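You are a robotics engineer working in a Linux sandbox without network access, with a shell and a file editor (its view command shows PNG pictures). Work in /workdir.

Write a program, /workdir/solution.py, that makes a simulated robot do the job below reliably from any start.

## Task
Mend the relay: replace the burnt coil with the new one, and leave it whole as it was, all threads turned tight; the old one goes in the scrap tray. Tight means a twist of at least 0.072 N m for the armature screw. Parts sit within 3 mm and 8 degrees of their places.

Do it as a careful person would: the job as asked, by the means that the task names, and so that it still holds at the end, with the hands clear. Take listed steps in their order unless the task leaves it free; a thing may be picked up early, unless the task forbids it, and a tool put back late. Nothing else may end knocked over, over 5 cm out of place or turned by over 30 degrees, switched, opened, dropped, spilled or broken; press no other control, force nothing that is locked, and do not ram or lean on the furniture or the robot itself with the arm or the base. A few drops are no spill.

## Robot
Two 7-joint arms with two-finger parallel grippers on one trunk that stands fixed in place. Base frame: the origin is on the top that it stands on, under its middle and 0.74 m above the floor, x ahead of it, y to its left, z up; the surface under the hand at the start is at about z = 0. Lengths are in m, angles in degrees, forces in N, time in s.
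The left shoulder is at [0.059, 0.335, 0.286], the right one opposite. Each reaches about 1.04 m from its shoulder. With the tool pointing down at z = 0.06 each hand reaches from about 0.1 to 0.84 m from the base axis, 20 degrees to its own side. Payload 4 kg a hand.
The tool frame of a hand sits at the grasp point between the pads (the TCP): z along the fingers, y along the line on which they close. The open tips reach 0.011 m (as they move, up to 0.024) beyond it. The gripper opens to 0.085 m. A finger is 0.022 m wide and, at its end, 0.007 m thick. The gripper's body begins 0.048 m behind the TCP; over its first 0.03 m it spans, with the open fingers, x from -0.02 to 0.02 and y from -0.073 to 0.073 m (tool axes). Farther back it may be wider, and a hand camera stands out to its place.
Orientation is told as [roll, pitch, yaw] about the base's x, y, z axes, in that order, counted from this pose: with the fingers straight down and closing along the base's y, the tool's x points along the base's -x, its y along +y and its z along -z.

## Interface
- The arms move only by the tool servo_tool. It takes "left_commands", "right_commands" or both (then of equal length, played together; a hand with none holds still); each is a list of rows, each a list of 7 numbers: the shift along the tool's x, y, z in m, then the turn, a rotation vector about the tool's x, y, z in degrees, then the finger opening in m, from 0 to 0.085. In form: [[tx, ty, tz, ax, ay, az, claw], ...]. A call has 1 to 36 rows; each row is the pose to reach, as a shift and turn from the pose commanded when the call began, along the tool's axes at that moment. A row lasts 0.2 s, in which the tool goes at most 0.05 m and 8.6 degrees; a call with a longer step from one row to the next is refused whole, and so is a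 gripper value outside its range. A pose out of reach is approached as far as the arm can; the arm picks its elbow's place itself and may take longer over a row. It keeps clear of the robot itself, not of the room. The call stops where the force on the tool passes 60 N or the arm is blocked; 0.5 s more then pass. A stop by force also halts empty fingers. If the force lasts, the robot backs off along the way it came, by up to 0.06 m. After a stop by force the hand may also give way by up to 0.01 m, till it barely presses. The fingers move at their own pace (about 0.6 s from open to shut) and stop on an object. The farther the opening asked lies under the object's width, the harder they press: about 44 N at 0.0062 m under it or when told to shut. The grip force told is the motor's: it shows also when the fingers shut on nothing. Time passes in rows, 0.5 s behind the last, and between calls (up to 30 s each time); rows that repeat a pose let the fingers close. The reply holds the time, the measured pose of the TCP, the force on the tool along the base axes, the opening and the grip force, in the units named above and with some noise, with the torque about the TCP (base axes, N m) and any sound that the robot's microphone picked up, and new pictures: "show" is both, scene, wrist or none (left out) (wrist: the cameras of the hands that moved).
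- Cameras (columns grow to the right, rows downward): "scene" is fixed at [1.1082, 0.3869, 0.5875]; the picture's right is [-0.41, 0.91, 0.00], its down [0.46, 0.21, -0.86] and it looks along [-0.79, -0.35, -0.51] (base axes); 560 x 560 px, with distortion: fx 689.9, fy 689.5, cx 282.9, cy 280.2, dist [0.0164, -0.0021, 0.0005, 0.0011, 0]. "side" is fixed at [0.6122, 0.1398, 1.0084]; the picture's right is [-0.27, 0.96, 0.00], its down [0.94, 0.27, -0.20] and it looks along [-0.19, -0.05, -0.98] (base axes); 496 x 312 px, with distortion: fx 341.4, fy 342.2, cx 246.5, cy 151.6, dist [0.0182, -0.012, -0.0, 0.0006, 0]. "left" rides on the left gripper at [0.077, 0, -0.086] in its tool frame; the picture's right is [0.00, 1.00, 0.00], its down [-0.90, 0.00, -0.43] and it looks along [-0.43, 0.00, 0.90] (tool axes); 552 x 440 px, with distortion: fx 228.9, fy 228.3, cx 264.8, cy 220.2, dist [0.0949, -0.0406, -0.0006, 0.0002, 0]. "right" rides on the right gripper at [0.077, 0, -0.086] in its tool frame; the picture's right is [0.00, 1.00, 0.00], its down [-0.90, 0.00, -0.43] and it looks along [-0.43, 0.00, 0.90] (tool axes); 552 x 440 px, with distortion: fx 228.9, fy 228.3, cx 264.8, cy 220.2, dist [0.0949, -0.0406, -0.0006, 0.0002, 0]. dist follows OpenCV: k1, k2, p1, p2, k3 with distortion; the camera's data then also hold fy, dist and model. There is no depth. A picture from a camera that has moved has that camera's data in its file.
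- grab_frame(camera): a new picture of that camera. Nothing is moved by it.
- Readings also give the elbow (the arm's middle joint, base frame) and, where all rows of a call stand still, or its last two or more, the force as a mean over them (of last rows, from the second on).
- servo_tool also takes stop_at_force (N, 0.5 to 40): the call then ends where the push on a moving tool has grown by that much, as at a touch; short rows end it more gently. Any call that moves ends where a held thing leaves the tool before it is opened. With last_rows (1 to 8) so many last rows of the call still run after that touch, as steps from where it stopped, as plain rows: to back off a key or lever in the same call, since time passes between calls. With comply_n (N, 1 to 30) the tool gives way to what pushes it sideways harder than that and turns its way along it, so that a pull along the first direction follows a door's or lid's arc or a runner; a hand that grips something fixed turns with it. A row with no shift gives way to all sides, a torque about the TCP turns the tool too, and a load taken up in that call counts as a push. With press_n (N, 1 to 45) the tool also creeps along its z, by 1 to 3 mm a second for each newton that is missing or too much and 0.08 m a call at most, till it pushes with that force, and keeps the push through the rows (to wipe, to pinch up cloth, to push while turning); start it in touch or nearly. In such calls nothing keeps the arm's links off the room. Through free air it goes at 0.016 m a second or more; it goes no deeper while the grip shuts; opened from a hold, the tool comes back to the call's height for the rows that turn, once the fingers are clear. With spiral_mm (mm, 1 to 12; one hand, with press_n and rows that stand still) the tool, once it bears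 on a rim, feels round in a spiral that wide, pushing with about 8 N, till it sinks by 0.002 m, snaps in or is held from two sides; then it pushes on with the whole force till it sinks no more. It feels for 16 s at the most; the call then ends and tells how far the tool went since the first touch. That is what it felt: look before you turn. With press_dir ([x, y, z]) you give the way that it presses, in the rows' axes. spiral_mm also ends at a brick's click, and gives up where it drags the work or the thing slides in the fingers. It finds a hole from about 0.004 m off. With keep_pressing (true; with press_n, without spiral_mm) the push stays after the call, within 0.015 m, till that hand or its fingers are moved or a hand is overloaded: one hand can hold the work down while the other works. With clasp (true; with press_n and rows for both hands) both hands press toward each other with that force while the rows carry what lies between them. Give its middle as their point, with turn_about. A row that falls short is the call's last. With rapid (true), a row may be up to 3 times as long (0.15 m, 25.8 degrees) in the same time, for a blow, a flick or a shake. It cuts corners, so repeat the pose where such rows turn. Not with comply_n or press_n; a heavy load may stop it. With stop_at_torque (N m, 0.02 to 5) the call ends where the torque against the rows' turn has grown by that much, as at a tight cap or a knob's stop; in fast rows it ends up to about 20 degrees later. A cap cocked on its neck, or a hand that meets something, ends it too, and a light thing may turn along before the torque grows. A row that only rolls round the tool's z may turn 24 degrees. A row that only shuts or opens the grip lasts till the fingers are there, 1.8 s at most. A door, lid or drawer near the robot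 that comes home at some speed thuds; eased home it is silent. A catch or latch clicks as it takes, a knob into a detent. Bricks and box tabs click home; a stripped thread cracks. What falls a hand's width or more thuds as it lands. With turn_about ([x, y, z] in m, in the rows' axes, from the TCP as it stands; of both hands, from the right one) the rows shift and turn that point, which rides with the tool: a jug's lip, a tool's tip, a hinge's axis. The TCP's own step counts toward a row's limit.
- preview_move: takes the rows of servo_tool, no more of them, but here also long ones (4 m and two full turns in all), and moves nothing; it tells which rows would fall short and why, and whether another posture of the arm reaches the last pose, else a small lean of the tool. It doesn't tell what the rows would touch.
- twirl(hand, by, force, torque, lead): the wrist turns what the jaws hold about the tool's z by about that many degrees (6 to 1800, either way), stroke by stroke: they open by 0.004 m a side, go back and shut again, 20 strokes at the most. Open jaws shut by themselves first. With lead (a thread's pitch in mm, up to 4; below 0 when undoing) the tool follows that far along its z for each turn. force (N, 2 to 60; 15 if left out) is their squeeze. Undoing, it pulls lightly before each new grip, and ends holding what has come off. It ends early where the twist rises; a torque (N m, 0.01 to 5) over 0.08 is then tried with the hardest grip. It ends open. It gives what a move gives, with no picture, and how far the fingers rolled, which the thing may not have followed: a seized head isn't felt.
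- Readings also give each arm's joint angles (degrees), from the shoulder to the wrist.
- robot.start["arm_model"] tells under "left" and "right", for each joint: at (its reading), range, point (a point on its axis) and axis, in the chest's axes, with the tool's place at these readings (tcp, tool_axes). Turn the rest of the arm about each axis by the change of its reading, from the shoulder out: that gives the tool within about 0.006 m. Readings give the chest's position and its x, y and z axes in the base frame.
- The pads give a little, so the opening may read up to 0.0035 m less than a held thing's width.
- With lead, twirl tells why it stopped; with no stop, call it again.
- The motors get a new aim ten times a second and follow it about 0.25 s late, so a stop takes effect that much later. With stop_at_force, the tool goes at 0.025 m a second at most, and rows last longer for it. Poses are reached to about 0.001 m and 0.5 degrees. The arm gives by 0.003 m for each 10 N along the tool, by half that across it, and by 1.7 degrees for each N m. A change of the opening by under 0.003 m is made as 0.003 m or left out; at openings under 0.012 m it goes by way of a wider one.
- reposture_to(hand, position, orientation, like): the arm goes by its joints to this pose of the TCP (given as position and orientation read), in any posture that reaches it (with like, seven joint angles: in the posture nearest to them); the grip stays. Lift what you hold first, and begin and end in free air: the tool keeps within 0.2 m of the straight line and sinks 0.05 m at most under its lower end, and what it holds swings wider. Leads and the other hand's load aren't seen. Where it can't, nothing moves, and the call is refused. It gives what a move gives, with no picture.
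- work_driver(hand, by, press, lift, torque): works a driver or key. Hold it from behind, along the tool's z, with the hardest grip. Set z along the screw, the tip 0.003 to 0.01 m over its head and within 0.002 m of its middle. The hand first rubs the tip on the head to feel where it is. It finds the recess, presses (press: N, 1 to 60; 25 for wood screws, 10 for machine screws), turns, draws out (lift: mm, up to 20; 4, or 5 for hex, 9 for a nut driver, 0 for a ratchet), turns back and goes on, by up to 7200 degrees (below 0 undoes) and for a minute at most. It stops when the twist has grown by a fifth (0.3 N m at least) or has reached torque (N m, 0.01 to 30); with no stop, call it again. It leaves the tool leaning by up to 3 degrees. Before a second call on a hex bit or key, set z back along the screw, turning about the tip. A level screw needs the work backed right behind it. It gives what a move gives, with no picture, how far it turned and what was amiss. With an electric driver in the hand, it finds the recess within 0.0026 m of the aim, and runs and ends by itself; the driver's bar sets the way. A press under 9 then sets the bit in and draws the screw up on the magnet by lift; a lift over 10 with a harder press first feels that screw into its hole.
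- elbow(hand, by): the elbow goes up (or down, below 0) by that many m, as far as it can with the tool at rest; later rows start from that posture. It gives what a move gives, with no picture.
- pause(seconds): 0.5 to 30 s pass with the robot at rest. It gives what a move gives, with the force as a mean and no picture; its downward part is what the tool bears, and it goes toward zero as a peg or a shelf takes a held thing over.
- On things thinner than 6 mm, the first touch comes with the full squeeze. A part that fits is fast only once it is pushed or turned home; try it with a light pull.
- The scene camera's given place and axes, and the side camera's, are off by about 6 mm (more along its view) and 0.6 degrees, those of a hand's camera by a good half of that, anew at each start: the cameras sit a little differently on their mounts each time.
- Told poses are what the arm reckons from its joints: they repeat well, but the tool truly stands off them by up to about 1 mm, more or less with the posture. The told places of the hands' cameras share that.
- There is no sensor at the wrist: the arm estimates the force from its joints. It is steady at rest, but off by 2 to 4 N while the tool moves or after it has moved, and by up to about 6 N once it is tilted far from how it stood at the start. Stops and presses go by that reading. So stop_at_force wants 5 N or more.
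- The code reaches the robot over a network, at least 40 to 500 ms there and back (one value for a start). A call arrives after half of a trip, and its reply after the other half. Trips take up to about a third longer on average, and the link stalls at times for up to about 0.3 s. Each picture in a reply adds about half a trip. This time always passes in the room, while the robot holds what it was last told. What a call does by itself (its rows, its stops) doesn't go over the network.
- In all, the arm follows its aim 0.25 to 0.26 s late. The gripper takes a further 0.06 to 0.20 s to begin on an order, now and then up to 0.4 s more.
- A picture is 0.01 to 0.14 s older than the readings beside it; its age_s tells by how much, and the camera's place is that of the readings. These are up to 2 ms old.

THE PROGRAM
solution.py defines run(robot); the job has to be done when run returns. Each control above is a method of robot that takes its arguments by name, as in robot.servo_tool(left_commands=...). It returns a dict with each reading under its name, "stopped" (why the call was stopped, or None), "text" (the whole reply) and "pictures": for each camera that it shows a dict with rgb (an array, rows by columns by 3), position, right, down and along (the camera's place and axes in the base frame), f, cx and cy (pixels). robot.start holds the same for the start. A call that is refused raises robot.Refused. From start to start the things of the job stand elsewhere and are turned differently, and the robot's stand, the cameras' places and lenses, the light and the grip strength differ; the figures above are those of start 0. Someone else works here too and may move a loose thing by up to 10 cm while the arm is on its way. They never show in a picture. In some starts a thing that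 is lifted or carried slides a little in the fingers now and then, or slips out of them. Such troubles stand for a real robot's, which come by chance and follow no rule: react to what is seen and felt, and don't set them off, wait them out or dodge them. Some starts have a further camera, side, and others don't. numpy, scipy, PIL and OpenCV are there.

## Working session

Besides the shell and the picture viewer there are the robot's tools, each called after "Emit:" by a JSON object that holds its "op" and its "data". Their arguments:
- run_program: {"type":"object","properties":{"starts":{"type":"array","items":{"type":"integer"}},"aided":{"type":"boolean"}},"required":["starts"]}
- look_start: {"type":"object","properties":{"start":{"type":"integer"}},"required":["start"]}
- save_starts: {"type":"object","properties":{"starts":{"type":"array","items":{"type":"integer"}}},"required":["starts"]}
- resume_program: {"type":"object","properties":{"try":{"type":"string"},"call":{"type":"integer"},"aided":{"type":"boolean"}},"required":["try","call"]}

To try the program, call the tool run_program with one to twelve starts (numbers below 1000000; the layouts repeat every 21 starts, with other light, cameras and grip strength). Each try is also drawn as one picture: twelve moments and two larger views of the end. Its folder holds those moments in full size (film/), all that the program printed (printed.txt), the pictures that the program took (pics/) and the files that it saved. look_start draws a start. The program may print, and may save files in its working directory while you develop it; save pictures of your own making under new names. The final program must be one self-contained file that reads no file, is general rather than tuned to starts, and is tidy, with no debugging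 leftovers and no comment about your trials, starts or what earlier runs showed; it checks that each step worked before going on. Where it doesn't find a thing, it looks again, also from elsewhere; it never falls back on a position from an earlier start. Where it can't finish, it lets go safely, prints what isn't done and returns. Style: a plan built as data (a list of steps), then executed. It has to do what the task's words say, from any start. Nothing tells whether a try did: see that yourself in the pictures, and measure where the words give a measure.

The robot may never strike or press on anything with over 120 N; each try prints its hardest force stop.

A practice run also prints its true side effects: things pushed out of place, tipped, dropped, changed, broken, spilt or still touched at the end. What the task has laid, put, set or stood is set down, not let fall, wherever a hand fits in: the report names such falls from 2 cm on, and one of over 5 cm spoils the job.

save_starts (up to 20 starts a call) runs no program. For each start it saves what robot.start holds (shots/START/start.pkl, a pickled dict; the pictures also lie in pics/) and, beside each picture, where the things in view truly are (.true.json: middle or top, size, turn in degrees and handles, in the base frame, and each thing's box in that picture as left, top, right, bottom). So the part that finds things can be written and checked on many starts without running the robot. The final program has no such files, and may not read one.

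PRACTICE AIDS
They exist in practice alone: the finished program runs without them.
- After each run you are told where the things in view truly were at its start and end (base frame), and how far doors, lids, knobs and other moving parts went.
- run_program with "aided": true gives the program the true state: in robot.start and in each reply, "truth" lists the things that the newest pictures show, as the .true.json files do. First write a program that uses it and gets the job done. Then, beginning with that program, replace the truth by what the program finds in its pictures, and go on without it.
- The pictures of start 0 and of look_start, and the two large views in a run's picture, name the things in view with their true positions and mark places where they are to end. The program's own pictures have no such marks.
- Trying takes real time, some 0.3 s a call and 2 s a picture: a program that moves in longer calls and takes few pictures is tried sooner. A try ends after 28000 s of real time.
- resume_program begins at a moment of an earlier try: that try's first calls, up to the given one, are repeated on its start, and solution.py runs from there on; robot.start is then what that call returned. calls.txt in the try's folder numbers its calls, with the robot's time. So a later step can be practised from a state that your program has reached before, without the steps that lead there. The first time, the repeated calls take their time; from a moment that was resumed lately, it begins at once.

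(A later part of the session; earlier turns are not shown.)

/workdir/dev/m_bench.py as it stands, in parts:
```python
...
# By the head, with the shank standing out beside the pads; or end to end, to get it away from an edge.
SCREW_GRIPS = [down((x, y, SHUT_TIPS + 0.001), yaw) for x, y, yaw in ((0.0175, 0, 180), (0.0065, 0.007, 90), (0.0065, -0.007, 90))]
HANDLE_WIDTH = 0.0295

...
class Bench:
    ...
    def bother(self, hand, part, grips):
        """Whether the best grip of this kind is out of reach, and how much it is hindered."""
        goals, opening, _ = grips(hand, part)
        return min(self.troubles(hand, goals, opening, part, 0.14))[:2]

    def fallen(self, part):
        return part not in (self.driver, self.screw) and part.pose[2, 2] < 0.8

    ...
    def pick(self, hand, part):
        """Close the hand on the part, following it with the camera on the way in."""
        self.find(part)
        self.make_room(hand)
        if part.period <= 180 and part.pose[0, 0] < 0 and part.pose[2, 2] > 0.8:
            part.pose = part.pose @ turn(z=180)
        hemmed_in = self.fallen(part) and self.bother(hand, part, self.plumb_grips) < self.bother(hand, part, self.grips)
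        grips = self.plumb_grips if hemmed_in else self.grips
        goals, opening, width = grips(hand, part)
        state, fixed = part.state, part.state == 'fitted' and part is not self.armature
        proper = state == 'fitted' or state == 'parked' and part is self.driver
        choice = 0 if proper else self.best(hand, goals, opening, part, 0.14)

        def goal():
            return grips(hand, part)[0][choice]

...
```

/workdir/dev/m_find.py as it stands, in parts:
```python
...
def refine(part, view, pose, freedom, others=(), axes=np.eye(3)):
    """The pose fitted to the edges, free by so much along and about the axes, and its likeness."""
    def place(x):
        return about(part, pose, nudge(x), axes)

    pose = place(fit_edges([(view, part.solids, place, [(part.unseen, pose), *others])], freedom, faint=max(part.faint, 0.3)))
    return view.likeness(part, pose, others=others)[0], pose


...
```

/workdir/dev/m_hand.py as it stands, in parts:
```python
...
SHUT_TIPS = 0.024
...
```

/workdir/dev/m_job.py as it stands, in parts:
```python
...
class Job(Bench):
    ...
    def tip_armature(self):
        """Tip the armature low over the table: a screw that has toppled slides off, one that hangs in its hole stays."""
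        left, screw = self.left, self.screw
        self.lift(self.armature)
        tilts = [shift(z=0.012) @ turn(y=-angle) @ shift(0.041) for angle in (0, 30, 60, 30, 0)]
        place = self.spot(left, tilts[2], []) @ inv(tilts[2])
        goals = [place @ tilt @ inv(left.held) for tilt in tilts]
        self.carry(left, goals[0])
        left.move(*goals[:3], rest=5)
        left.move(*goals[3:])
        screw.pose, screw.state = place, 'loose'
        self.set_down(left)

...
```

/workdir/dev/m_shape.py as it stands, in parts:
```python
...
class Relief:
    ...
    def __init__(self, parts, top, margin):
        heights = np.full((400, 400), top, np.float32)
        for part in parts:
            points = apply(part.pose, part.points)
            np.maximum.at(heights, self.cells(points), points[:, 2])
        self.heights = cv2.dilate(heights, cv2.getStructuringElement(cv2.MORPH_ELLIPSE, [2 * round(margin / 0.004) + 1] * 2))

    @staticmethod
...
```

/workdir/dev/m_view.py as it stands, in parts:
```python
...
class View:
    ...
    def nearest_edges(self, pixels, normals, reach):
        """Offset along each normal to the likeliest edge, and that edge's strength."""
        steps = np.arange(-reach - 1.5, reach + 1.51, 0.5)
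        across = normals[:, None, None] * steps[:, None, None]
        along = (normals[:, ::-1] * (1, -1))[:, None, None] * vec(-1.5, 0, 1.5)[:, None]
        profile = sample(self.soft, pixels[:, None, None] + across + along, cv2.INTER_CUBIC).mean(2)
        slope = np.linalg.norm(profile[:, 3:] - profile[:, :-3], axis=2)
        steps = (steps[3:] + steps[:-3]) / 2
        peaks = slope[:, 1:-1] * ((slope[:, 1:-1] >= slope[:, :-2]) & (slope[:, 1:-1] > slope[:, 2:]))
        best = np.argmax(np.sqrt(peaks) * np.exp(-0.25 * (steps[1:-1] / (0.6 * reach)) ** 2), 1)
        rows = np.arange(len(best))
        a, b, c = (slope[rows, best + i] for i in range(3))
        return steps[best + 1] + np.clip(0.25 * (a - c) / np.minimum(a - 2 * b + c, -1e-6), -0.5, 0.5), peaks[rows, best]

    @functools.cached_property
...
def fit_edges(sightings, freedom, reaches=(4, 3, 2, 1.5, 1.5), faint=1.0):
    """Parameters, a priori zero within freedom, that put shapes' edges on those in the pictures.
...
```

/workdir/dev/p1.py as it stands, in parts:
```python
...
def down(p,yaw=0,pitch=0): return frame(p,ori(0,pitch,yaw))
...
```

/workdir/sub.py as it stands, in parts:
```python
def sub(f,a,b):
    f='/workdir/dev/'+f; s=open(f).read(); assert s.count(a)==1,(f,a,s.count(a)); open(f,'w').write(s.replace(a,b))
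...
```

```bash
cd /workdir && cat > /tmp/e1.py <<'EOF'
from sub import *
sub('m_bench.py', """SCREW_GRIPS = [down((x, y, SHUT_TIPS + 0.001), yaw) for x, y, yaw in ((0.0175, 0, 180), (0.0065, 0.007, 90), (0.0065, -0.007, 90))]""",
"""SCREW_GRIPS = [down((x, y, SHUT_TIPS + 0.001), yaw)
               for x, y, yaw in ((0.0175, 0, 180), (0.0065, 0.007, 90), (0.0065, -0.007, 90))]""")
sub('m_bench.py', """        hemmed_in = self.fallen(part) and self.bother(hand, part, self.plumb_grips) < self.bother(hand, part, self.grips)
""", """        hemmed_in = (self.fallen(part)
                     and self.bother(hand, part, self.plumb_grips) < self.bother(hand, part, self.grips))
""")
sub('m_find.py', """    pose = place(fit_edges([(view, part.solids, place, [(part.unseen, pose), *others])], freedom, faint=max(part.faint, 0.3)))
""", """    sighting = view, part.solids, place, [(part.unseen, pose), *others]
    pose = place(fit_edges([sighting], freedom, faint=max(part.faint, 0.3)))
""")
sub('m_job.py', '''"""Tip the armature low over the table: a screw that has toppled slides off, one that hangs in its hole stays."""''',
'''"""Tip the armature low over the table: a toppled screw slides off, one that hangs in its hole stays."""''')
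sub('m_shape.py', """        self.heights = cv2.dilate(heights, cv2.getStructuringElement(cv2.MORPH_ELLIPSE, [2 * round(margin / 0.004) + 1] * 2))
""", """        disc = cv2.getStructuringElement(cv2.MORPH_ELLIPSE, [2 * round(margin / 0.004) + 1] * 2)
        self.heights = cv2.dilate(heights, disc)
""")
sub('m_view.py', """        return steps[best + 1] + np.clip(0.25 * (a - c) / np.minimum(a - 2 * b + c, -1e-6), -0.5, 0.5), peaks[rows, best]
""", """        between = np.clip(0.25 * (a - c) / np.minimum(a - 2 * b + c, -1e-6), -0.5, 0.5)
        return steps[best + 1] + between, peaks[rows, best]
""")
EOF
./py /tmp/e1.py; awk 'length>120{print FILENAME": "FNR": "length}' dev/m_*.py; cat dev/d_log.py; cat dev/x_short.py; ls runs | tail -30; df -h /workdir | tail -1
```

```text
# ---- development only: logging against the truth
import pickle, traceback
np.set_printoptions(precision=2,suppress=True,linewidth=220)
class D: calls=0; t=0; truth={}; fresh=set(); n=0; tag=''; f=open('log.txt','w'); job=None; rest={}; last=''; leaning=False
TN={'screw':'armature screw','cover':'relay cover','armature':'relay armature','burnt coil':'burnt coil','new coil':'coil','driver':'cross screwdriver','tray':'scrap tray'}
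def log(*a): print(f'[{D.calls} t{D.t:.0f}]',*a,file=D.f,flush=True)
def note(rep):
    t=rep.get('truth') or []
    if isinstance(t,dict): t=t['things']
    for x in t:
        if 'centre' not in x: continue
        n=x['name']; D.truth[n]=x; c=vec(*x['centre'])
        h=next((h for h in((D.job.left,D.job.right) if D.job else()) if h.part and TN[h.part.name]==n),None)
        if h:
            o=apply(inv(h.pose),c); old=D.rest.get((n,h.side)); D.rest.pop(n,None)
            if old is None or np.abs(o-old).max()>.0026:
                log('INHAND' if old is None else 'SLIDE',n,h.side,o*1e3,'belief',apply(h.held,h.part.middle)*1e3,'yaw',x['yaw'],'tilt',x['tilt'],'z',c[2]); D.rest[n,h.side]=o
        else:
            D.rest.pop((n,'left'),None); D.rest.pop((n,'right'),None); old=D.rest.get(n)
            if n=='armature screw':
                if abs(x['tilt']-D.leaning)>12: log('SCREW',x['centre'],'tilt',x['tilt']); D.leaning=x['tilt']
            elif old is None or np.abs(c-old).max()>.004:
                log('AT' if old is None else 'MOVED',n,x['centre'],'yaw',x['yaw'],'tilt',x['tilt'])
                D.rest[n]=c
def err(part,pose):
    t=D.truth.get(TN.get(part.name))
    if t is None or pose is None: return ''
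    lying=pose@inv(part.rests[0])
    return f"err {(apply(pose,part.middle)-t['centre'])*1e3} yaw {wrap(heading(lying)-t['yaw'],min(part.period,180)):.1f} tilt {math.degrees(math.acos(np.clip(lying[2,2],-1,1))):.0f}/{t['tilt']}"
def patch(cls,name):
    def deco(f):
        old=getattr(cls,name); setattr(cls,name,lambda s,*a,**k:f(old,s,*a,**k))
    return deco
D.states=open('states.pkl','wb')
def snapshot(j):
    return dict(parts={k:(p.state,p.pose) for k,p in j.parts.items()},job={k:v for k,v in vars(j).items() if isinstance(v,(int,float,np.ndarray,type(None),np.floating))},
        hands={h.side:dict({k:v for k,v in vars(h).items() if k not in('link','arm','view')},part=h.part and h.part.name) for h in(j.left,j.right)},index=D.index)
D.index=0
@patch(Link,'call')
def _(old,s,name,**k):
    if D.job: pickle.dump((D.calls,snapshot(D.job)),D.states); D.states.flush()
    try: rep=old(s,name,**k)
    except s.robot.Refused as e:
        log('REFUSED',name,str(e)[:200]); raise
    D.calls+=1; D.t=rep['time_s']; note(rep)
    odd=[l for l in rep['text'].split('\n') if l.strip() and not l.startswith(('left_','right_','chest','time_s','stopped in','picture','truth')) and not any(w in l for w in('joints allow','hardest press','stops so far'))]
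    if odd and name!='reposture_to' or any('heard' in l for l in odd): log('TEXT',[l[:160] for l in odd])
    if 'stop_at_torque' in k and rep['stopped']: log('STOPPED torque',rep['stopped'][:20],rep['left_wrist_torque'],rep['left_joint angles'][6])
    elif rep['stopped'] and not('stop_at_force' in k and 'as much as was asked' in rep['stopped']): log('STOPPED',rep['stopped'][:170])
    return rep
@patch(View,'__init__')
def _(old,s,pic,hand):
    old(s,pic,hand); D.n+=1; pic=dict(pic); pic['rgb']=cv2.imencode('.png',pic['rgb'])[1]
    name=[f.name for f in traceback.extract_stack() if f.name not in('_','<lambda>','look','__init__','<genexpr>')][-1]; s.name=D.last=f'{D.n:03d}_{name}'
    state={p.name:(p.state,p.pose) for p in D.job.parts.values()}
    pickle.dump(dict(pic=pic,side=hand.side,last={k:v for k,v in hand.link.readings.items() if k not in('pictures','text','truth')},truth=dict(D.truth),mount=hand.mount,offset=hand.offset,state=state,held=hand.held,part=hand.part and hand.part.name),open(f'S_{s.name}.pkl','wb'))
@patch(Job,'__init__')
def _(old,s,robot): old(s,robot); D.job=s; note(robot.start); pickle.dump({k:robot.start[k] for k in('arm_model','chest position')},open('model.pkl','wb'))
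@patch(Bench,'match')
def _(old,s,part,view,pose):
    r=old(s,part,view,pose); log(' match',part.name,part.state,view.name,f'{r[0]:.2f} d',(apply(r[1],part.middle)-apply(pose,part.middle))*1e3,err(part,r[1])); return r
@patch(Bench,'search')
def _(old,s,part,view,*a):
    r=old(s,part,view,*a); log(' search',part.name,view.name,f'{r[0]:.2f}',None if r[1] is None else apply(r[1],part.middle)*1e3,err(part,r[1])); return r
@patch(Bench,'measure')
def _(old,s,h):
    r=old(s,h); log(' measure',h.side,s.relay.pose[:3,3]*1e3,f'{heading(s.relay.pose):.2f}','offset',h.offset*1e3); return r
@patch(Bench,'spot')
def _(old,s,h,o,t):
    r=old(s,h,o,t); log(' spot',h.part.name,r[:3,3]*1e3,round(heading(r))); return r
@patch(Bench,'review_hold')
def _(old,s,h):
    b=h.held; old(s,h)
    if h.part is s.driver: log(' hold',D.last,f'{h.view.likeness(h.part,h.pose@h.held)[0]:.2f}',err(h.part,h.pose@h.held))
    if h.held is not b: log(' REVIEW',h.part.name,D.last,(apply(h.held,h.part.middle)-apply(b,h.part.middle))*1e3,rotvec(h.held@inv(b)),err(h.part,h.pose@h.held))
@patch(Hand,'touch_down')
def _(old,s,g):
    r=old(s,g); log(' lower',s.part and s.part.name,f'{r*1e3:.1f}',s.pose[:2,3]*1e3,'q',np.round(s.read('joint angles')),s.part and err(s.part,s.pose@s.held)); return r
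def _head(view,near,model,old=head_from_above):
    r=old(view,near,model); t=D.truth.get('armature screw'); hole=apply(D.job.seat(D.job.armature),STANDING_HEAD)
    log(' head',view.name,f'{r[0]:.2f} off',(r[1]-near)[:2]*1e3,'to hole',(r[1]-hole)*1e3,*(('true',(t['centre']-hole)[:2]*1e3,t['foot_top_z'],t['tilt']) if t else())); return r
head_from_above=_head
def _hole(view,near,old=hole_from_above):
    r=old(view,near); log(' hole',view.name,f'{r[0]:.2f}',(r[1]-near)[:2]*1e3); return r
hole_from_above=_hole
def _side(view,near,old=head_from_side):
    r=old(view,near); t=D.truth.get('armature screw')
    log(' side',view.name,f'{r[0]:.2f} h {(r[1][2]-D.job.top)*1e3:.1f} u {(r[1]-near)@upright_axes(view,near)[0]*1e3:.1f}',*(('true',t['foot_top_z'][1],t['tilt']) if t else())); return r
head_from_side=_side
@patch(Job,'seen_too_high')
def _(old,s,p):
    r=old(s,p); log(' seen high',D.last,r*1e3,s.too_high(p)*1e3,err(s.left.part,p)); return r
@patch(Hand,'press')
def _(old,s,f,**k):
    r=old(s,f,**k); log(' press',f,k,s.pose[:3,3]*1e3,s.read('wrist_force')); return r
@patch(Hand,'close')
def _(old,s,w):
    r=old(s,w); log(' close',s.side,r,s.width,s.read('wrist_force'),s.read('orientation'),'q',np.round(s.read('joint angles'))); return r
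@patch(Job,'stroke')
def _(old,s,sense,force):
    S='armature screw'; a=D.truth.get(S,{}).get('yaw',0); r=old(s,sense,force); t=D.truth.get(S)
    log(' stroke',sense,force,f'head {s.head*1e3:.1f}',r,*(('d',(-sense*(t['yaw']-a))%360,'top',t['foot_top_z'][1]) if t else())); return r
def _tip(sightings,tip,old=locate_tip):
    r=old(sightings,tip); t=D.truth.get(TN['driver'])
    log(' tip' if len(sightings)>1 else ' peek',sightings[-1][0].name[:3],f'{r[0]:.2f}',(r[1]-TIP)*1e3,'true',t and round((apply(inv(sightings[-1][1]),t['centre'])[2]+.1023-.168)*1e3,1)); return r
locate_tip=_tip
def _off(view,tool,tip,old=tip_off):
    r=old(view,tool,tip); t=D.truth.get(TN['driver'])
    if tool[2,3]-tip[2]<.104: log(' off',view.name[:3],r*1e3,'true',t and round((tip[2]-apply(inv(tool),t['centre'])[2]-.1023)*1e3,1))
    return r
tip_off=_off
def _tabs(view,side,old=tab_contrast):
    r=old(view,side); t=D.truth.get('coil'); log(' tabs',view.name,f'{r:.3f}','true side',t and abs(round(wrap(heading(side)-t['yaw'],180)))); return r
tab_contrast=_tabs
def _cal(*a,old=calibrate):
    r=old(*a); log(' calibrate',f'{r[0]:.2f}'); return r
calibrate=_cal
def _step(text,f):
    def g(job,*a):
        log('==',text)
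        try: return f(job,*a)
        except Exception as e:
            log('TROUBLE',type(e).__name__,e,[f'{x.name}:{x.lineno}' for x in traceback.extract_tb(e.__traceback__) if x.name not in('_','<lambda>','g')]); raise
    return g
_w={}
for _s in PLAN:
    if _s[1] not in _w: _w[_s[1]]=_step(_s[1].__name__,_s[1])
PLAN=[(s[0],_w[s[1]],*s[2:]) for s in PLAN]
Job.undo_screw=_w[Job.undo_screw]; Job.recover=_step('recover',Job.recover)
def run(robot,old=run):
    old(robot); log('END',{n:(t['centre'],t['yaw'],t['tilt']) for n,t in D.truth.items()}); print('calls',D.calls,'time',D.t)
def print(*a,old=print,**k):
    if k or str(a[0]).startswith(('Not','The','calls')): old(*a,**k)
MOST_SETBACKS=10
046_start3
047_start66
047_start73
047_start74
047_start75
047_start76
047_start77
047_start78
047_start79
047_start80
047_start81
047_start82
047_start88
048_start73
049_start73
050_start73
051_start101
051_start82
051_start84
051_start85
051_start86
051_start88
051_start89
051_start90
051_start91
051_start92
051_start93
051_start94
052_start94
053_start94
/dev/vda        252G  6.4G   75G   8% /
```

```bash
cd /workdir && grep -h "head\b\|stroke" runs/051_start84/log.txt | cut -c1-170 | head -80
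```

```text
[89 t282]  stroke -1 6 head 84.4 False d 156.0 top 0.084
[108 t328]  stroke -1 6 head 84.5 False d 182.0 top 0.085
[113 t343]  stroke -1 6 head 85.0 False d 180.0 top 0.085
[121 t362]  stroke -1 6 head 85.4 False d 180.0 top 0.086
[129 t382]  stroke -1 6 head 85.6 False d 182.0 top 0.086
[137 t402]  stroke -1 6 head 86.3 False d 179.0 top 0.086
[159 t451]  stroke -1 6 head 86.3 False d 179.0 top 0.087
[167 t470]  stroke -1 6 head 86.7 False d 179.0 top 0.087
[175 t489]  stroke -1 6 head 87.2 False d 95.0 top 0.087
[183 t508]  stroke -1 6 head 87.5 False d 177.0 top 0.088
[190 t526]  stroke -1 6 head 88.0 False d 94.0 top 0.088
[198 t544]  stroke -1 6 head 88.0 False d 31.0 top 0.088
[206 t563]  stroke -1 6 head 88.3 False d 148.0 top 0.088
[224 t607]  stroke -1 6 head 88.6 False d 84.0 top 0.089
[230 t623]  stroke -1 6 head 88.9 False d 97.0 top 0.089
[236 t640]  stroke -1 6 head 88.9 False d 0.0 top 0.089
[385 t986]  stroke -1 6 head 89.4 False d 187.0 top 0.089
[393 t1004]  stroke -1 6 head 89.5 False d 170.0 top 0.089
[415 t1054]  stroke -1 6 head 89.5 False d 180.0 top 0.089
[531 t1329]  head 119_head_off 0.87 off [0.  0.7] to hole [0.49 0.33 4.32] true [-1.86 -1.12] [0.08, 0.093] 0
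[533 t1332]  head 120_head_off 0.87 off [0.  0.7] to hole [0.39 0.52 3.92] true [-1.86 -1.12] [0.08, 0.093] 0
[535 t1336]  head 121_head_off 0.87 off [0.  0.7] to hole [0.29 0.22 4.42] true [-1.86 -1.12] [0.08, 0.094] 0
[537 t1340]  head 122_head_off 0.88 off [0.  0.7] to hole [-0.41 -0.28  4.12] true [-2.86 -2.12] [0.08, 0.093] 0
[539 t1344]  head 123_head_off 0.87 off [-0.1  0.7] to hole [-0.41 -0.08  3.92] true [-1.86 -1.12] [0.08, 0.093] 0
[541 t1348]  head 124_head_off 0.87 off [-0.1  0.7] to hole [ 0.39 -0.38  4.32] true [-1.86 -1.12] [0.08, 0.093] 0
[543 t1352]  head 125_head_off 0.87 off [-0.1  0.7] to hole [-0.01  0.12  4.12] true [-1.86 -1.12] [0.08, 0.093] 0
[545 t1356]  head 126_head_off 0.89 off [0.2 0.3] to hole [-0.01  0.02  1.32] true [-1.86 -1.12] [0.077, 0.09] 0
[547 t1359]  head 127_head_off 0.78 off [0.3 0. ] to hole [-0.01  0.02  0.  ] true [-1.86 -1.12] [0.076, 0.089] 0
[549 t1362]  head 128_head_off 0.81 off [-0.1  0.1] to hole [-0.01 -0.18  0.  ] true [-1.86 -1.12] [0.076, 0.089] 0
[597 t1472]  stroke 1 6 head 89.0 False d 91.0 top 0.089
[619 t1524]  stroke 1 6 head 88.7 False d 179.0 top 0.088
[625 t1541]  stroke 1 6 head 88.4 False d 180.0 top 0.088
[633 t1562]  stroke 1 6 head 87.9 False d 12.0 top 0.088
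[641 t1583]  stroke 1 6 head 88.0 False d 171.0 top 0.087
[649 t1603]  stroke 1 6 head 87.5 False d 90.0 top 0.087
[657 t1623]  stroke 1 6 head 87.3 False d 177.0 top 0.087
[665 t1642]  stroke 1 6 head 86.9 False d 181.0 top 0.086
[673 t1662]  stroke 1 6 head 86.7 False d 180.0 top 0.086
[681 t1682]  stroke 1 6 head 85.9 False d 179.0 top 0.086
[688 t1699]  stroke 1 6 head 85.7 False d 181.0 top 0.085
[693 t1716]  stroke 1 6 head 85.3 False d 180.0 top 0.085
[715 t1764]  stroke 1 6 head 84.9 False d 1.0 top 0.085
[722 t1780]  stroke 1 6 head 84.9 False d 0.0 top 0.085
[730 t1799]  stroke 1 6 head 84.9 False d 7.0 top 0.085
[738 t1817]  stroke 1 6 head 84.9 False d 85.0 top 0.085
[745 t1834]  stroke 1 6 head 84.8 False d 89.0 top 0.084
[753 t1851]  stroke 1 8 head 84.6 False d 1.0 top 0.084
[761 t1869]  stroke 1 8 head 84.7 False d 2.0 top 0.084
[767 t1886]  stroke 1 8 head 84.6 False d 4.0 top 0.084
[786 t1929]  stroke 1 8 head 84.6 False d 21.0 top 0.084
[793 t1945]  stroke 1 8 head 84.5 False d 36.0 top 0.084
[815 t1993]  stroke 1 10 head 84.4 False d 49.0 top 0.084
[823 t2014]  stroke 1 10 head 84.3 False d 63.0 top 0.084
[832 t2032]  stroke 1 10 head 84.2 True d 7.0 top 0.084
[853 t2078]  stroke 1 10 head 84.2 True d 30.0 top 0.084
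```

```bash
cd /workdir && ./mk d_log.py x_short.py && rm -rf /tmp/dev_bak_054 && cp -r dev /tmp/dev_bak_054
```

```text
2296 solution.py
smoke ok
```

Emit:
{"op": "run_program", "data": {"starts": [87,95,96,97,98,99,100,102,103,105,106,109], "aided": true}}

```text
start 87: the program ran to its end; ended at 1529 s after 584 calls; force stops 0; side effects: none; picture: runs/054_start87/film.png
truly, at the start (base frame, m): coil middle [0.825, 0.22, 0.029], turned -122.0 degrees; relay armature middle [0.552, 0.07, 0.084], turned 180.0 degrees; armature screw middle [0.525, 0.07, 0.077], turned 180.0 degrees; relay cover middle [0.55, 0.07, 0.06], turned 180.0 degrees; burnt coil middle [0.556, 0.07, 0.053], turned 180.0 degrees; scrap tray top [0.28, -0.044, 0.004], turned 174.0 degrees; leaflet middle [0.654, -0.182, 0.133], turned -161.0 degrees; scrap tray middle [0.28, -0.044, 0.015], turned 174.0 degrees; cross screwdriver middle [0.243, 0.083, 0.015], turned -11.0 degrees; kitting board middle [0.789, 0.126, 0.008], turned -156.0 degrees
truly, at the end (base frame, m): coil middle [0.557, 0.07, 0.053], turned 180.0 degrees; relay armature middle [0.552, 0.07, 0.084], turned -180.0 degrees; armature screw middle [0.525, 0.07, 0.077], turned 118.0 degrees; relay cover middle [0.55, 0.07, 0.06], turned -180.0 degrees; burnt coil middle [0.295, -0.045, 0.025], turned 174.0 degrees; scrap tray top [0.28, -0.044, 0.004], turned 174.0 degrees; leaflet middle [0.654, -0.182, 0.133], turned -161.0 degrees
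The relay is mended.
calls 584 time 1528.6

start 95: the program ran to its end; ended at 1533 s after 577 calls; force stops 0; side effects: none; picture: runs/054_start95/film.png
truly, at the start (base frame, m): coil middle [0.875, 0.127, 0.029], turned -85.0 degrees; relay armature middle [0.552, 0.12, 0.084], turned -180.0 degrees; relay cover middle [0.55, 0.12, 0.06], turned -180.0 degrees; burnt coil middle [0.556, 0.12, 0.053], turned -180.0 degrees; scrap tray top [0.369, 0.051, 0.004], turned 170.0 degrees; leaflet middle [0.475, -0.143, 0.133], turned -178.0 degrees; scrap tray middle [0.369, 0.051, 0.015], turned 170.0 degrees; cross screwdriver middle [0.217, 0.202, 0.015], turned -14.0 degrees
truly, at the end (base frame, m): coil middle [0.557, 0.12, 0.053], turned -180.0 degrees; relay armature middle [0.552, 0.121, 0.084], turned -180.0 degrees; armature screw middle [0.525, 0.12, 0.077], turned 136.0 degrees; relay cover middle [0.55, 0.12, 0.06], turned -180.0 degrees; burnt coil middle [0.384, 0.049, 0.025], turned 170.0 degrees; scrap tray top [0.369, 0.051, 0.004], turned 170.0 degrees; leaflet middle [0.475, -0.143, 0.133], turned -178.0 degrees
The relay is mended.
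calls 577 time 1532.4

start 96: the program ran to its end; ended at 1381 s after 568 calls; force stops 0; side effects: none; picture: runs/054_start96/film.png
truly, at the start (base frame, m): coil middle [0.753, 0.167, 0.029], turned 152.0 degrees; relay armature middle [0.452, 0.07, 0.084], turned 180.0 degrees; armature screw middle [0.425, 0.07, 0.077], turned 180.0 degrees; relay cover middle [0.45, 0.07, 0.06], turned 180.0 degrees; burnt coil middle [0.456, 0.07, 0.053], turned 180.0 degrees; scrap tray top [0.135, 0.002, 0.004], turned -175.0 degrees; leaflet middle [0.402, -0.194, 0.133], turned 173.0 degrees; kitting board middle [0.661, 0.1, 0.008], turned 170.0 degrees; cross screwdriver middle [0.201, 0.111, 0.015], turned 11.0 degrees; scrap tray middle [0.135, 0.002, 0.015], turned -175.0 degrees
truly, at the end (base frame, m): coil middle [0.457, 0.07, 0.053], turned 180.0 degrees; relay armature middle [0.452, 0.07, 0.083], turned -180.0 degrees; armature screw middle [0.425, 0.07, 0.077], turned 96.0 degrees; relay cover middle [0.45, 0.07, 0.06], turned 180.0 degrees; burnt coil middle [0.15, -0.001, 0.025], turned -177.0 degrees; scrap tray top [0.135, -0.002, 0.004], turned -177.0 degrees; leaflet middle [0.402, -0.194, 0.133], turned 173.0 degrees
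The relay is mended.
calls 568 time 1380.5

start 97: the program ran to its end; ended at 2211 s after 981 calls; force stops 0; side effects: none; picture: runs/054_start97/film.png
truly, at the start (base frame, m): coil middle [0.593, 0.078, 0.024], turned -111.0 degrees; relay armature middle [0.502, 0.07, 0.084], turned -180.0 degrees; armature screw middle [0.475, 0.07, 0.077], turned -180.0 degrees; relay cover middle [0.5, 0.07, 0.06], turned -180.0 degrees; burnt coil middle [0.506, 0.07, 0.053], turned -180.0 degrees; scrap tray top [0.187, -0.031, 0.004], turned -167.0 degrees; leaflet middle [0.481, -0.242, 0.133], turned 170.0 degrees; cross screwdriver middle [0.314, 0.136, 0.015], turned 29.0 degrees; scrap tray middle [0.187, -0.031, 0.015], turned -167.0 degrees; kitting board middle [0.78, 0.03, 0.008], turned -180.0 degrees
truly, at the end (base frame, m): coil middle [0.506, 0.07, 0.053], turned -180.0 degrees; relay armature middle [0.503, 0.069, 0.084], turned 179.0 degrees; armature screw middle [0.475, 0.07, 0.078], turned 93.0 degrees; relay cover middle [0.5, 0.07, 0.06], turned 180.0 degrees; burnt coil middle [0.202, -0.028, 0.025], turned -167.0 degrees; scrap tray top [0.187, -0.031, 0.004], turned -167.0 degrees; leaflet middle [0.481, -0.242, 0.133], turned 170.0 degrees; cross screwdriver middle [0.314, 0.139, 0.013], turned 32.0 degrees
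The relay is mended.
calls 980 time 2211.4

start 98: the program ran to its end; ended at 1313 s after 581 calls; force stops 0; side effects: none; picture: runs/054_start98/film.png
truly, at the start (base frame, m): coil middle [0.624, 0.076, 0.021], turned 51.0 degrees; relay armature middle [0.502, 0.07, 0.084], turned 180.0 degrees; armature screw middle [0.475, 0.07, 0.077], turned 180.0 degrees; relay cover middle [0.5, 0.07, 0.06], turned 180.0 degrees; burnt coil middle [0.506, 0.07, 0.053], turned 180.0 degrees; scrap tray top [0.288, -0.022, 0.004], turned -164.0 degrees; leaflet middle [0.458, -0.235, 0.133], turned -175.0 degrees; scrap tray middle [0.288, -0.022, 0.015], turned -164.0 degrees
truly, at the end (base frame, m): coil middle [0.506, 0.07, 0.053], turned -1.0 degrees; relay armature middle [0.502, 0.069, 0.083], turned 180.0 degrees; armature screw middle [0.475, 0.07, 0.077], turned -160.0 degrees; relay cover middle [0.5, 0.07, 0.06], turned 180.0 degrees; burnt coil middle [0.303, -0.019, 0.025], turned -164.0 degrees; scrap tray top [0.288, -0.023, 0.004], turned -164.0 degrees; leaflet middle [0.458, -0.235, 0.133], turned -175.0 degrees
The relay is mended.
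calls 581 time 1313.5

start 99: the program ran to its end; ended at 1876 s after 780 calls; force stops 0; side effects: none; picture: runs/054_start99/film.png
truly, at the start (base frame, m): coil middle [0.794, 0.16, 0.029], turned -53.0 degrees; relay armature middle [0.502, 0.12, 0.084], turned 180.0 degrees; armature screw middle [0.475, 0.12, 0.077], turned 180.0 degrees; relay cover middle [0.5, 0.12, 0.06], turned 180.0 degrees; burnt coil middle [0.506, 0.12, 0.053], turned 180.0 degrees; scrap tray top [0.325, 0.039, 0.004], turned -172.0 degrees; leaflet middle [0.447, -0.178, 0.133], turned 176.0 degrees; scrap tray middle [0.325, 0.039, 0.015], turned -172.0 degrees; cross screwdriver middle [0.294, 0.24, 0.015], turned -35.0 degrees
truly, at the end (base frame, m): coil middle [0.506, 0.12, 0.053], turned 0.0 degrees; relay armature middle [0.503, 0.12, 0.084], turned -180.0 degrees; armature screw middle [0.475, 0.12, 0.077], turned -148.0 degrees; relay cover middle [0.5, 0.12, 0.06], turned 180.0 degrees; burnt coil middle [0.34, 0.041, 0.025], turned -172.0 degrees; scrap tray top [0.325, 0.039, 0.004], turned -172.0 degrees; leaflet middle [0.447, -0.178, 0.133], turned 176.0 degrees; cross screwdriver middle [0.293, 0.24, 0.015], turned -36.0 degrees
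The relay is mended.
calls 780 time 1875.8

start 100: the program ran to its end; ended at 1606 s after 629 calls; force stops 0; side effects: none; picture: runs/054_start100/film.png
truly, at the start (base frame, m): coil middle [0.926, 0.057, 0.021], turned -133.0 degrees; relay armature middle [0.502, 0.07, 0.084], turned 180.0 degrees; armature screw middle [0.475, 0.07, 0.077], turned 180.0 degrees; relay cover middle [0.5, 0.07, 0.06], turned 180.0 degrees; burnt coil middle [0.506, 0.07, 0.053], turned 180.0 degrees; scrap tray top [0.256, -0.057, 0.004], turned 175.0 degrees; leaflet middle [0.538, -0.247, 0.133], turned 176.0 degrees; scrap tray middle [0.256, -0.057, 0.015], turned 175.0 degrees; cross screwdriver middle [0.167, 0.162, 0.015], turned -10.0 degrees
truly, at the end (base frame, m): coil middle [0.506, 0.07, 0.053], turned 0.0 degrees; relay armature middle [0.502, 0.07, 0.083], turned -180.0 degrees; armature screw middle [0.475, 0.07, 0.077], turned 105.0 degrees; relay cover middle [0.5, 0.07, 0.06], turned 180.0 degrees; burnt coil middle [0.271, -0.058, 0.025], turned 175.0 degrees; scrap tray top [0.256, -0.057, 0.004], turned 175.0 degrees; leaflet middle [0.538, -0.247, 0.133], turned 176.0 degrees
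The relay is mended.
calls 627 time 1606.1

start 102: the program ran to its end; ended at 1369 s after 598 calls; force stops 0; side effects: none; picture: runs/054_start102/film.png
truly, at the start (base frame, m): coil middle [0.826, 0.061, 0.029], turned -95.0 degrees; relay armature middle [0.552, 0.07, 0.084], turned -180.0 degrees; armature screw middle [0.525, 0.07, 0.077], turned -180.0 degrees; relay cover middle [0.55, 0.07, 0.06], turned -180.0 degrees; burnt coil middle [0.556, 0.07, 0.053], turned -180.0 degrees; scrap tray top [0.219, 0.009, 0.004], turned 174.0 degrees; leaflet middle [0.451, -0.199, 0.133], turned 179.0 degrees; cross screwdriver middle [0.289, 0.162, 0.015], turned -17.0 degrees; scrap tray middle [0.219, 0.009, 0.015], turned 174.0 degrees
truly, at the end (base frame, m): coil middle [0.556, 0.07, 0.053], turned -179.0 degrees; relay armature middle [0.552, 0.07, 0.084], turned -180.0 degrees; armature screw middle [0.525, 0.07, 0.077], turned -61.0 degrees; relay cover middle [0.55, 0.07, 0.06], turned -180.0 degrees; burnt coil middle [0.234, 0.007, 0.025], turned 174.0 degrees; scrap tray top [0.219, 0.009, 0.004], turned 174.0 degrees; leaflet middle [0.451, -0.199, 0.133], turned 179.0 degrees; cross screwdriver middle [0.289, 0.164, 0.015], turned -16.0 degrees
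The relay is mended.
calls 598 time 1369.5

start 103: the program ran to its end; ended at 1704 s after 698 calls; force stops 0; side effects: none; picture: runs/054_start103/film.png
truly, at the start (base frame, m): coil middle [0.813, 0.035, 0.029], turned 101.0 degrees; relay armature middle [0.502, 0.07, 0.084], turned 180.0 degrees; armature screw middle [0.475, 0.07, 0.077], turned 180.0 degrees; relay cover middle [0.5, 0.07, 0.06], turned 180.0 degrees; burnt coil middle [0.506, 0.07, 0.053], turned 180.0 degrees; scrap tray top [0.254, 0.007, 0.004], turned -172.0 degrees; leaflet middle [0.483, -0.224, 0.133], turned -179.0 degrees; scrap tray middle [0.254, 0.007, 0.015], turned -172.0 degrees; cross screwdriver middle [0.217, 0.191, 0.015], turned 30.0 degrees; kitting board middle [0.715, 0.038, 0.008], turned 164.0 degrees
truly, at the end (base frame, m): coil middle [0.506, 0.069, 0.053], turned 0.0 degrees; relay armature middle [0.502, 0.07, 0.084], turned 180.0 degrees; armature screw middle [0.475, 0.07, 0.077], turned -156.0 degrees; relay cover middle [0.5, 0.07, 0.06], turned 180.0 degrees; burnt coil middle [0.267, 0.009, 0.025], turned -172.0 degrees; scrap tray top [0.254, 0.007, 0.004], turned -172.0 degrees; leaflet middle [0.483, -0.224, 0.133], turned -179.0 degrees
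The relay is mended.
calls 698 time 1704.2

start 105: the program ran to its end; ended at 1693 s after 703 calls; force stops 0; side effects: none; picture: runs/054_start105/film.png
truly, at the start (base frame, m): coil middle [0.709, 0.01, 0.029], turned -149.0 degrees; relay armature middle [0.452, 0.07, 0.084], turned -180.0 degrees; armature screw middle [0.425, 0.07, 0.077], turned -180.0 degrees; relay cover middle [0.45, 0.07, 0.06], turned -180.0 degrees; burnt coil middle [0.456, 0.07, 0.053], turned -180.0 degrees; scrap tray top [0.221, -0.025, 0.004], turned 161.0 degrees; leaflet middle [0.414, -0.254, 0.133], turned -177.0 degrees; scrap tray middle [0.221, -0.025, 0.015], turned 161.0 degrees; cross screwdriver middle [0.232, 0.132, 0.015], turned 0.0 degrees
truly, at the end (base frame, m): coil middle [0.456, 0.07, 0.053], turned -180.0 degrees; relay armature middle [0.452, 0.07, 0.083], turned -180.0 degrees; armature screw middle [0.425, 0.07, 0.077], turned -72.0 degrees; relay cover middle [0.45, 0.07, 0.06], turned -180.0 degrees; burnt coil middle [0.235, -0.029, 0.025], turned 161.0 degrees; scrap tray top [0.221, -0.025, 0.004], turned 161.0 degrees; leaflet middle [0.414, -0.254, 0.133], turned -177.0 degrees
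The relay is mended.
calls 703 time 1693.2

start 106: the program ran to its end; ended at 1355 s after 554 calls; force stops 0; side effects: none; picture: runs/054_start106/film.png
truly, at the start (base frame, m): coil middle [0.71, 0.095, 0.029], turned 120.0 degrees; relay armature middle [0.502, 0.07, 0.084], turned -180.0 degrees; armature screw middle [0.475, 0.07, 0.077], turned -180.0 degrees; relay cover middle [0.5, 0.07, 0.06], turned -180.0 degrees; burnt coil middle [0.506, 0.07, 0.053], turned -180.0 degrees; scrap tray top [0.178, 0.007, 0.004], turned 171.0 degrees; leaflet middle [0.401, -0.199, 0.133], turned 170.0 degrees; scrap tray middle [0.178, 0.007, 0.015], turned 171.0 degrees; cross screwdriver middle [0.188, 0.196, 0.015], turned -14.0 degrees
truly, at the end (base frame, m): coil middle [0.506, 0.07, 0.053], turned -180.0 degrees; relay armature middle [0.502, 0.071, 0.084], turned -180.0 degrees; armature screw middle [0.475, 0.07, 0.077], turned -61.0 degrees; relay cover middle [0.5, 0.07, 0.06], turned -180.0 degrees; burnt coil middle [0.192, 0.005, 0.025], turned 171.0 degrees; scrap tray top [0.178, 0.007, 0.004], turned 171.0 degrees; leaflet middle [0.401, -0.199, 0.133], turned 170.0 degrees
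The relay is mended.
calls 554 time 1355.1

start 109: the program ran to its end; ended at 1625 s after 588 calls; force stops 0; side effects: none; picture: runs/054_start109/film.png
truly, at the start (base frame, m): coil middle [0.864, 0.262, 0.024], turned 140.0 degrees; relay armature middle [0.552, 0.12, 0.084], turned 180.0 degrees; armature screw middle [0.525, 0.12, 0.077], turned 180.0 degrees; relay cover middle [0.55, 0.12, 0.06], turned 180.0 degrees; burnt coil middle [0.556, 0.12, 0.053], turned 180.0 degrees; scrap tray top [0.31, -0.008, 0.004], turned -167.0 degrees; scrap tray middle [0.31, -0.008, 0.015], turned -167.0 degrees; leaflet middle [0.669, -0.081, 0.133], turned 176.0 degrees; cross screwdriver middle [0.332, 0.174, 0.015], turned -36.0 degrees
truly, at the end (base frame, m): coil middle [0.556, 0.12, 0.053], turned 0.0 degrees; relay armature middle [0.552, 0.12, 0.084], turned -180.0 degrees; armature screw middle [0.525, 0.12, 0.077], turned -38.0 degrees; relay cover middle [0.55, 0.12, 0.06], turned 180.0 degrees; burnt coil middle [0.324, -0.005, 0.025], turned -167.0 degrees; scrap tray top [0.31, -0.008, 0.004], turned -167.0 degrees; cross screwdriver middle [0.331, 0.175, 0.015], turned -35.0 degrees
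The relay is mended.
calls 588 time 1624.8
```

```bash
cd /workdir; for d in runs/054_*; do echo "== $d"; grep -h "TROUBLE\|REFUSED\|STOPPED [^t]" $d/log.txt | cut -c1-200; grep -h " stroke 1" $d/log.txt | tail -3 | cut -c1-120;  grep -h "STOPPED torque" $d/log.txt | tail -4 | cut -c1-140; echo "gauges: $(grep -c '  tip ' $d/log.txt) strokes: $(grep -c ' stroke ' $d/log.txt)"; done
```

```text
== runs/054_start100
[352 t932] TROUBLE Retry the armature does not lie on its posts with the screw standing in its hole ['fit_armature:1797', 'lay_armature_on:1821']
[573 t1470] REFUSED reposture_to it found no way there; nothing moved
[583 t1492] REFUSED reposture_to it found no way there; nothing moved
[619 t1591] STOPPED stopped in row 5 (left hand): it sank and bears again, or is held from two sides; the commanded pose is now the measured one
[536 t1384]  stroke 1 6 head 84.1 False d 89.0 top 0.084
[543 t1402]  stroke 1 6 head 84.1 True d 52.0 top 0.084
[550 t1419]  stroke 1 6 head 84.0 True d 8.0 top 0.084
[540 t1395] STOPPED torque stopped in row 20 (l [-0.11, -0.13, 0.05] -23.7
[541 t1398] STOPPED torque stopped in row 10 (l [0.06, -0.16, -0.04] -20.4
[547 t1412] STOPPED torque stopped in row 21 (l [0.02, -0.14, -0.01] -19.0
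[548 t1414] STOPPED torque stopped in row 10 (l [-0.09, -0.19, -0.16] -15.3
gauges: 3 strokes: 31
== runs/054_start102
[310 t755] STOPPED stopped in row 5 (left hand): it sank and bears again, or is held from two sides; the commanded pose is now the measured one
[526 t1219]  stroke 1 6 head 84.0 False d 84.0 top 0.084
[535 t1237]  stroke 1 6 head 83.8 True d 30.0 top 0.084
[544 t1253]  stroke 1 6 head 83.8 True d 15.0 top 0.084
[532 t1229] STOPPED torque stopped in row 13 (l [-0.02, -0.07, 0.2] -43.9
[533 t1233] STOPPED torque stopped in row 12 (l [-0.06, 0.28, 0.12] -34.3
[541 t1247] STOPPED torque stopped in row 18 (l [0.04, 0.15, 0.11] -24.5
[542 t1249] STOPPED torque stopped in row 9 (le [-0.01, 0.08, 0.21] -23.5
gauges: 4 strokes: 34
== runs/054_start103
[276 t718] STOPPED stopped in row 15 (left hand): the held thing left the tool; the commanded pose is now the measured one
[276 t718] TROUBLE Slipped the new coil slipped from the left hand ['ready_coil:1611', 'set_aside:1602', 'set_down:1522', 'bring:1455', 'hover:1446', 'carry:1442', 'move:254', 'play:246', 'send:215', 
[382 t969] STOPPED stopped in row 5 (left hand): it sank and bears again, or is held from two sides; the commanded pose is now the measured one
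[623 t1536]  stroke 1 6 head 83.9 False d 90.0 top 0.084
[632 t1555]  stroke 1 6 head 83.7 True d 43.0 top 0.084
[640 t1572]  stroke 1 8 head 83.8 True d 7.0 top 0.084
[629 t1548] STOPPED torque stopped in row 17 (l [0.23, 0.19, 0.11] -35.0
[630 t1550] STOPPED torque stopped in row 9 (le [0.03, 0.18, 0.03] -34.1
[637 t1564] STOPPED torque stopped in row 19 (l [0.26, -0.03, 0.13] -32.0
[638 t1567] STOPPED torque stopped in row 10 (l [0.13, -0.05, 0.21] -29.0
gauges: 5 strokes: 38
== runs/054_start105
[57 t201] STOPPED stopped in row 6 (right hand): the held thing left the tool; the commanded pose is now the measured one
[57 t201] TROUBLE Slipped the driver slipped from the right hand ['undo_screw:2063', 'fetch_driver:1898', 'rise:281', 'play:246', 'send:215', 'check_hold:210']
[421 t1024] STOPPED stopped (left hand): the held thing left the tool; the commanded pose is now the measured one
[421 t1024] TROUBLE Slipped the driver slipped from the left hand ['tighten_screw:2077', 'strokes:2032', 'gauge_tip:1960', 'travel:275', 'check_hold:210']
[696 t1681] STOPPED stopped in row 5 (left hand): it sank and bears again, or is held from two sides; the commanded pose is now the measured one
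[631 t1531]  stroke 1 6 head 84.0 False d 90.0 top 0.084
[639 t1547]  stroke 1 6 head 83.9 True d 27.0 top 0.084
[647 t1563]  stroke 1 6 head 84.0 True d 9.0 top 0.084
[636 t1541] STOPPED torque stopped in row 13 (l [-0.05, -0.23, 0.12] -52.9
[637 t1543] STOPPED torque stopped in row 10 (l [0.14, -0.06, 0.13] -49.9
[644 t1556] STOPPED torque stopped in row 16 (l [-0.05, -0.16, 0.08] -46.4
[645 t1559] STOPPED torque stopped in row 10 (l [0.06, -0.11, 0.12] -43.5
gauges: 4 strokes: 34
== runs/054_start106
[485 t1198]  stroke 1 6 head 84.2 False d 90.0 top 0.084
[491 t1212]  stroke 1 6 head 83.8 True d 33.0 top 0.084
[499 t1228]  stroke 1 6 head 83.8 True d 13.0 top 0.084
[488 t1204] STOPPED torque stopped in row 12 (l [-0.12, -0.33, 0.16] -53.2
[489 t1208] STOPPED torque stopped in row 14 (l [-0.19, -0.02, 0.13] -41.7
[496 t1222] STOPPED torque stopped in row 17 (l [0.01, -0.45, 0.19] -33.3
[497 t1224] STOPPED torque stopped in row 9 (le [0.05, -0.43, 0.15] -32.6
gauges: 2 strokes: 32
== runs/054_start109
[224 t669] TROUBLE Retry the new coil has been moved ['ready_coil:1611', 'set_aside:1601', 'lift:1581', 'pick:1406', 'look:1391']
[581 t1611] STOPPED stopped in row 5 (left hand): it sank and bears again, or is held from two sides; the commanded pose is now the measured one
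[511 t1435]  stroke 1 6 head 83.6 False d 89.0 top 0.084
[520 t1454]  stroke 1 6 head 83.4 True d 11.0 top 0.084
[529 t1474]  stroke 1 6 head 83.4 True d 12.0 top 0.084
[517 t1446] STOPPED torque stopped in row 8 (le [0.19, -0.13, 0.08] -56.8
[518 t1450] STOPPED torque stopped in row 10 (l [0.13, -0.11, 0.08] -51.3
[526 t1467] STOPPED torque stopped in row 12 (l [0.06, -0.03, -0.05] -43.6
[527 t1469] STOPPED torque stopped in row 9 (le [0.3, -0.04, 0.16] -42.4
gauges: 4 strokes: 32
== runs/054_start87
[509 t1348]  stroke 1 6 head 83.9 False d 85.0 top 0.084
[518 t1368]  stroke 1 6 head 83.8 True d 32.0 top 0.084
[527 t1387]  stroke 1 6 head 83.7 True d 15.0 top 0.084
[515 t1360] STOPPED torque stopped in row 14 (l [0.08, -0.14, -0.18] -33.8
[516 t1363] STOPPED torque stopped in row 9 (le [-0.26, -0.18, -0.02] -32.4
[524 t1380] STOPPED torque stopped in row 18 (l [-0.11, -0.18, -0.14] -23.3
[525 t1382] STOPPED torque stopped in row 9 (le [0.0, 0.07, -0.01] -21.4
gauges: 3 strokes: 31
== runs/054_start95
[570 t1518] STOPPED stopped in row 5 (left hand): it sank and bears again, or is held from two sides; the commanded pose is now the measured one
[504 t1350]  stroke 1 6 head 84.7 False d 89.0 top 0.084
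[510 t1365]  stroke 1 6 head 84.6 True d 24.0 top 0.084
[519 t1383]  stroke 1 6 head 84.7 True d 5.0 top 0.084
[507 t1357] STOPPED torque stopped in row 12 (l [-0.12, 0.26, -0.01] -38.5
[508 t1360] STOPPED torque stopped in row 10 (l [0.07, 0.0, -0.08] -36.0
[516 t1376] STOPPED torque stopped in row 14 (l [-0.08, -0.09, -0.03] -34.8
[517 t1378] STOPPED torque stopped in row 10 (l [-0.23, -0.07, -0.04] -32.3
gauges: 3 strokes: 30
== runs/054_start96
[494 t1214]  stroke 1 6 head 83.9 False d 89.0 top 0.084
[503 t1234]  stroke 1 6 head 83.6 True d 65.0 top 0.084
[512 t1253]  stroke 1 6 head 83.6 True d 3.0 top 0.084
[500 t1227] STOPPED torque stopped in row 23 (l [0.15, 0.24, -0.26] -19.2
[501 t1230] STOPPED torque stopped in row 9 (le [0.09, -0.03, -0.25] -17.9
[509 t1247] STOPPED torque stopped in row 23 (l [0.19, 0.21, -0.11] -17.3
[510 t1249] STOPPED torque stopped in row 9 (le [0.2, 0.15, -0.11] -16.5
gauges: 2 strokes: 31
== runs/054_start97
[314 t748] STOPPED stopped in row 8 (left hand): the held thing left the tool; the commanded pose is now the measured one
[314 t748] TROUBLE Slipped the armature slipped from the left hand ['set_aside:1602', 'set_down:1522', 'bring:1455', 'hover:1446', 'carry:1442', 'move:254', 'play:246', 'send:215', 'check_hold:210']
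[426 t1008] TROUBLE Retry the armature does not lie on its posts with the screw standing in its hole ['fit_armature:1797', 'lay_armature_on:1821']
[491 t1125] REFUSED reposture_to it found no way there; nothing moved
[585 t1335] TROUBLE Retry the screw does not stand in its hole ['tighten_screw:2085']
[903 t2038] STOPPED stopped in row 7 (right hand): the held thing left the tool; the commanded pose is now the measured one
[903 t2038] TROUBLE Slipped the driver slipped from the right hand ['return_driver:2001', 'bring:1455', 'hover:1446', 'carry:1442', 'move:254', 'play:246', 'send:215', 'check_hold:210']
[943 t2118] TROUBLE Retry the cover is not where it was ['fit_cover:1832', 'lift:1581', 'pick:1400', 'look:1389', 'follow:1247']
[974 t2202] STOPPED stopped in row 5 (left hand): it sank and bears again, or is held from two sides; the commanded pose is now the measured one
[865 t1960]  stroke 1 6 head 84.3 False d 31.0 top 0.084
[873 t1977]  stroke 1 6 head 84.3 True d 34.0 top 0.084
[882 t1994]  stroke 1 6 head 84.3 True d 6.0 top 0.084
[870 t1971] STOPPED torque stopped in row 23 (l [-0.07, 0.18, 0.01] -5.1
[871 t1973] STOPPED torque stopped in row 9 (le [-0.23, 0.36, 0.08] -3.0
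[879 t1988] STOPPED torque stopped in row 24 (l [-0.1, 0.24, 0.14] -2.4
[880 t1990] STOPPED torque stopped in row 10 (l [-0.03, 0.14, -0.08] -0.1
gauges: 10 strokes: 40
== runs/054_start98
[507 t1158]  stroke 1 6 head 83.7 False d 90.0 top 0.084
[516 t1176]  stroke 1 6 head 83.6 True d 47.0 top 0.084
[525 t1193]  stroke 1 6 head 83.6 True d 7.0 top 0.084
[513 t1169] STOPPED torque stopped in row 18 (l [0.29, 0.17, -0.11] -23.8
[514 t1172] STOPPED torque stopped in row 10 (l [0.18, -0.06, -0.12] -20.5
[522 t1187] STOPPED torque stopped in row 20 (l [0.07, -0.02, -0.07] -19.7
[523 t1189] STOPPED torque stopped in row 10 (l [0.24, -0.05, -0.11] -16.9
gauges: 3 strokes: 31
== runs/054_start99
[709 t1716]  stroke 1 8 head 84.3 False d 6.0 top 0.084
[717 t1732]  stroke 1 8 head 84.2 True d 28.0 top 0.084
[724 t1747]  stroke 1 8 head 84.3 True d 8.0 top 0.084
[714 t1726] STOPPED torque stopped in row 14 (l [0.0, -0.18, 0.15] -45.2
[715 t1728] STOPPED torque stopped in row 10 (l [-0.07, 0.04, 0.22] -42.3
[721 t1740] STOPPED torque stopped in row 17 (l [-0.4, -0.2, 0.22] -38.4
[722 t1743] STOPPED torque stopped in row 10 (l [-0.18, 0.07, 0.23] -34.9
gauges: 9 strokes: 49
```

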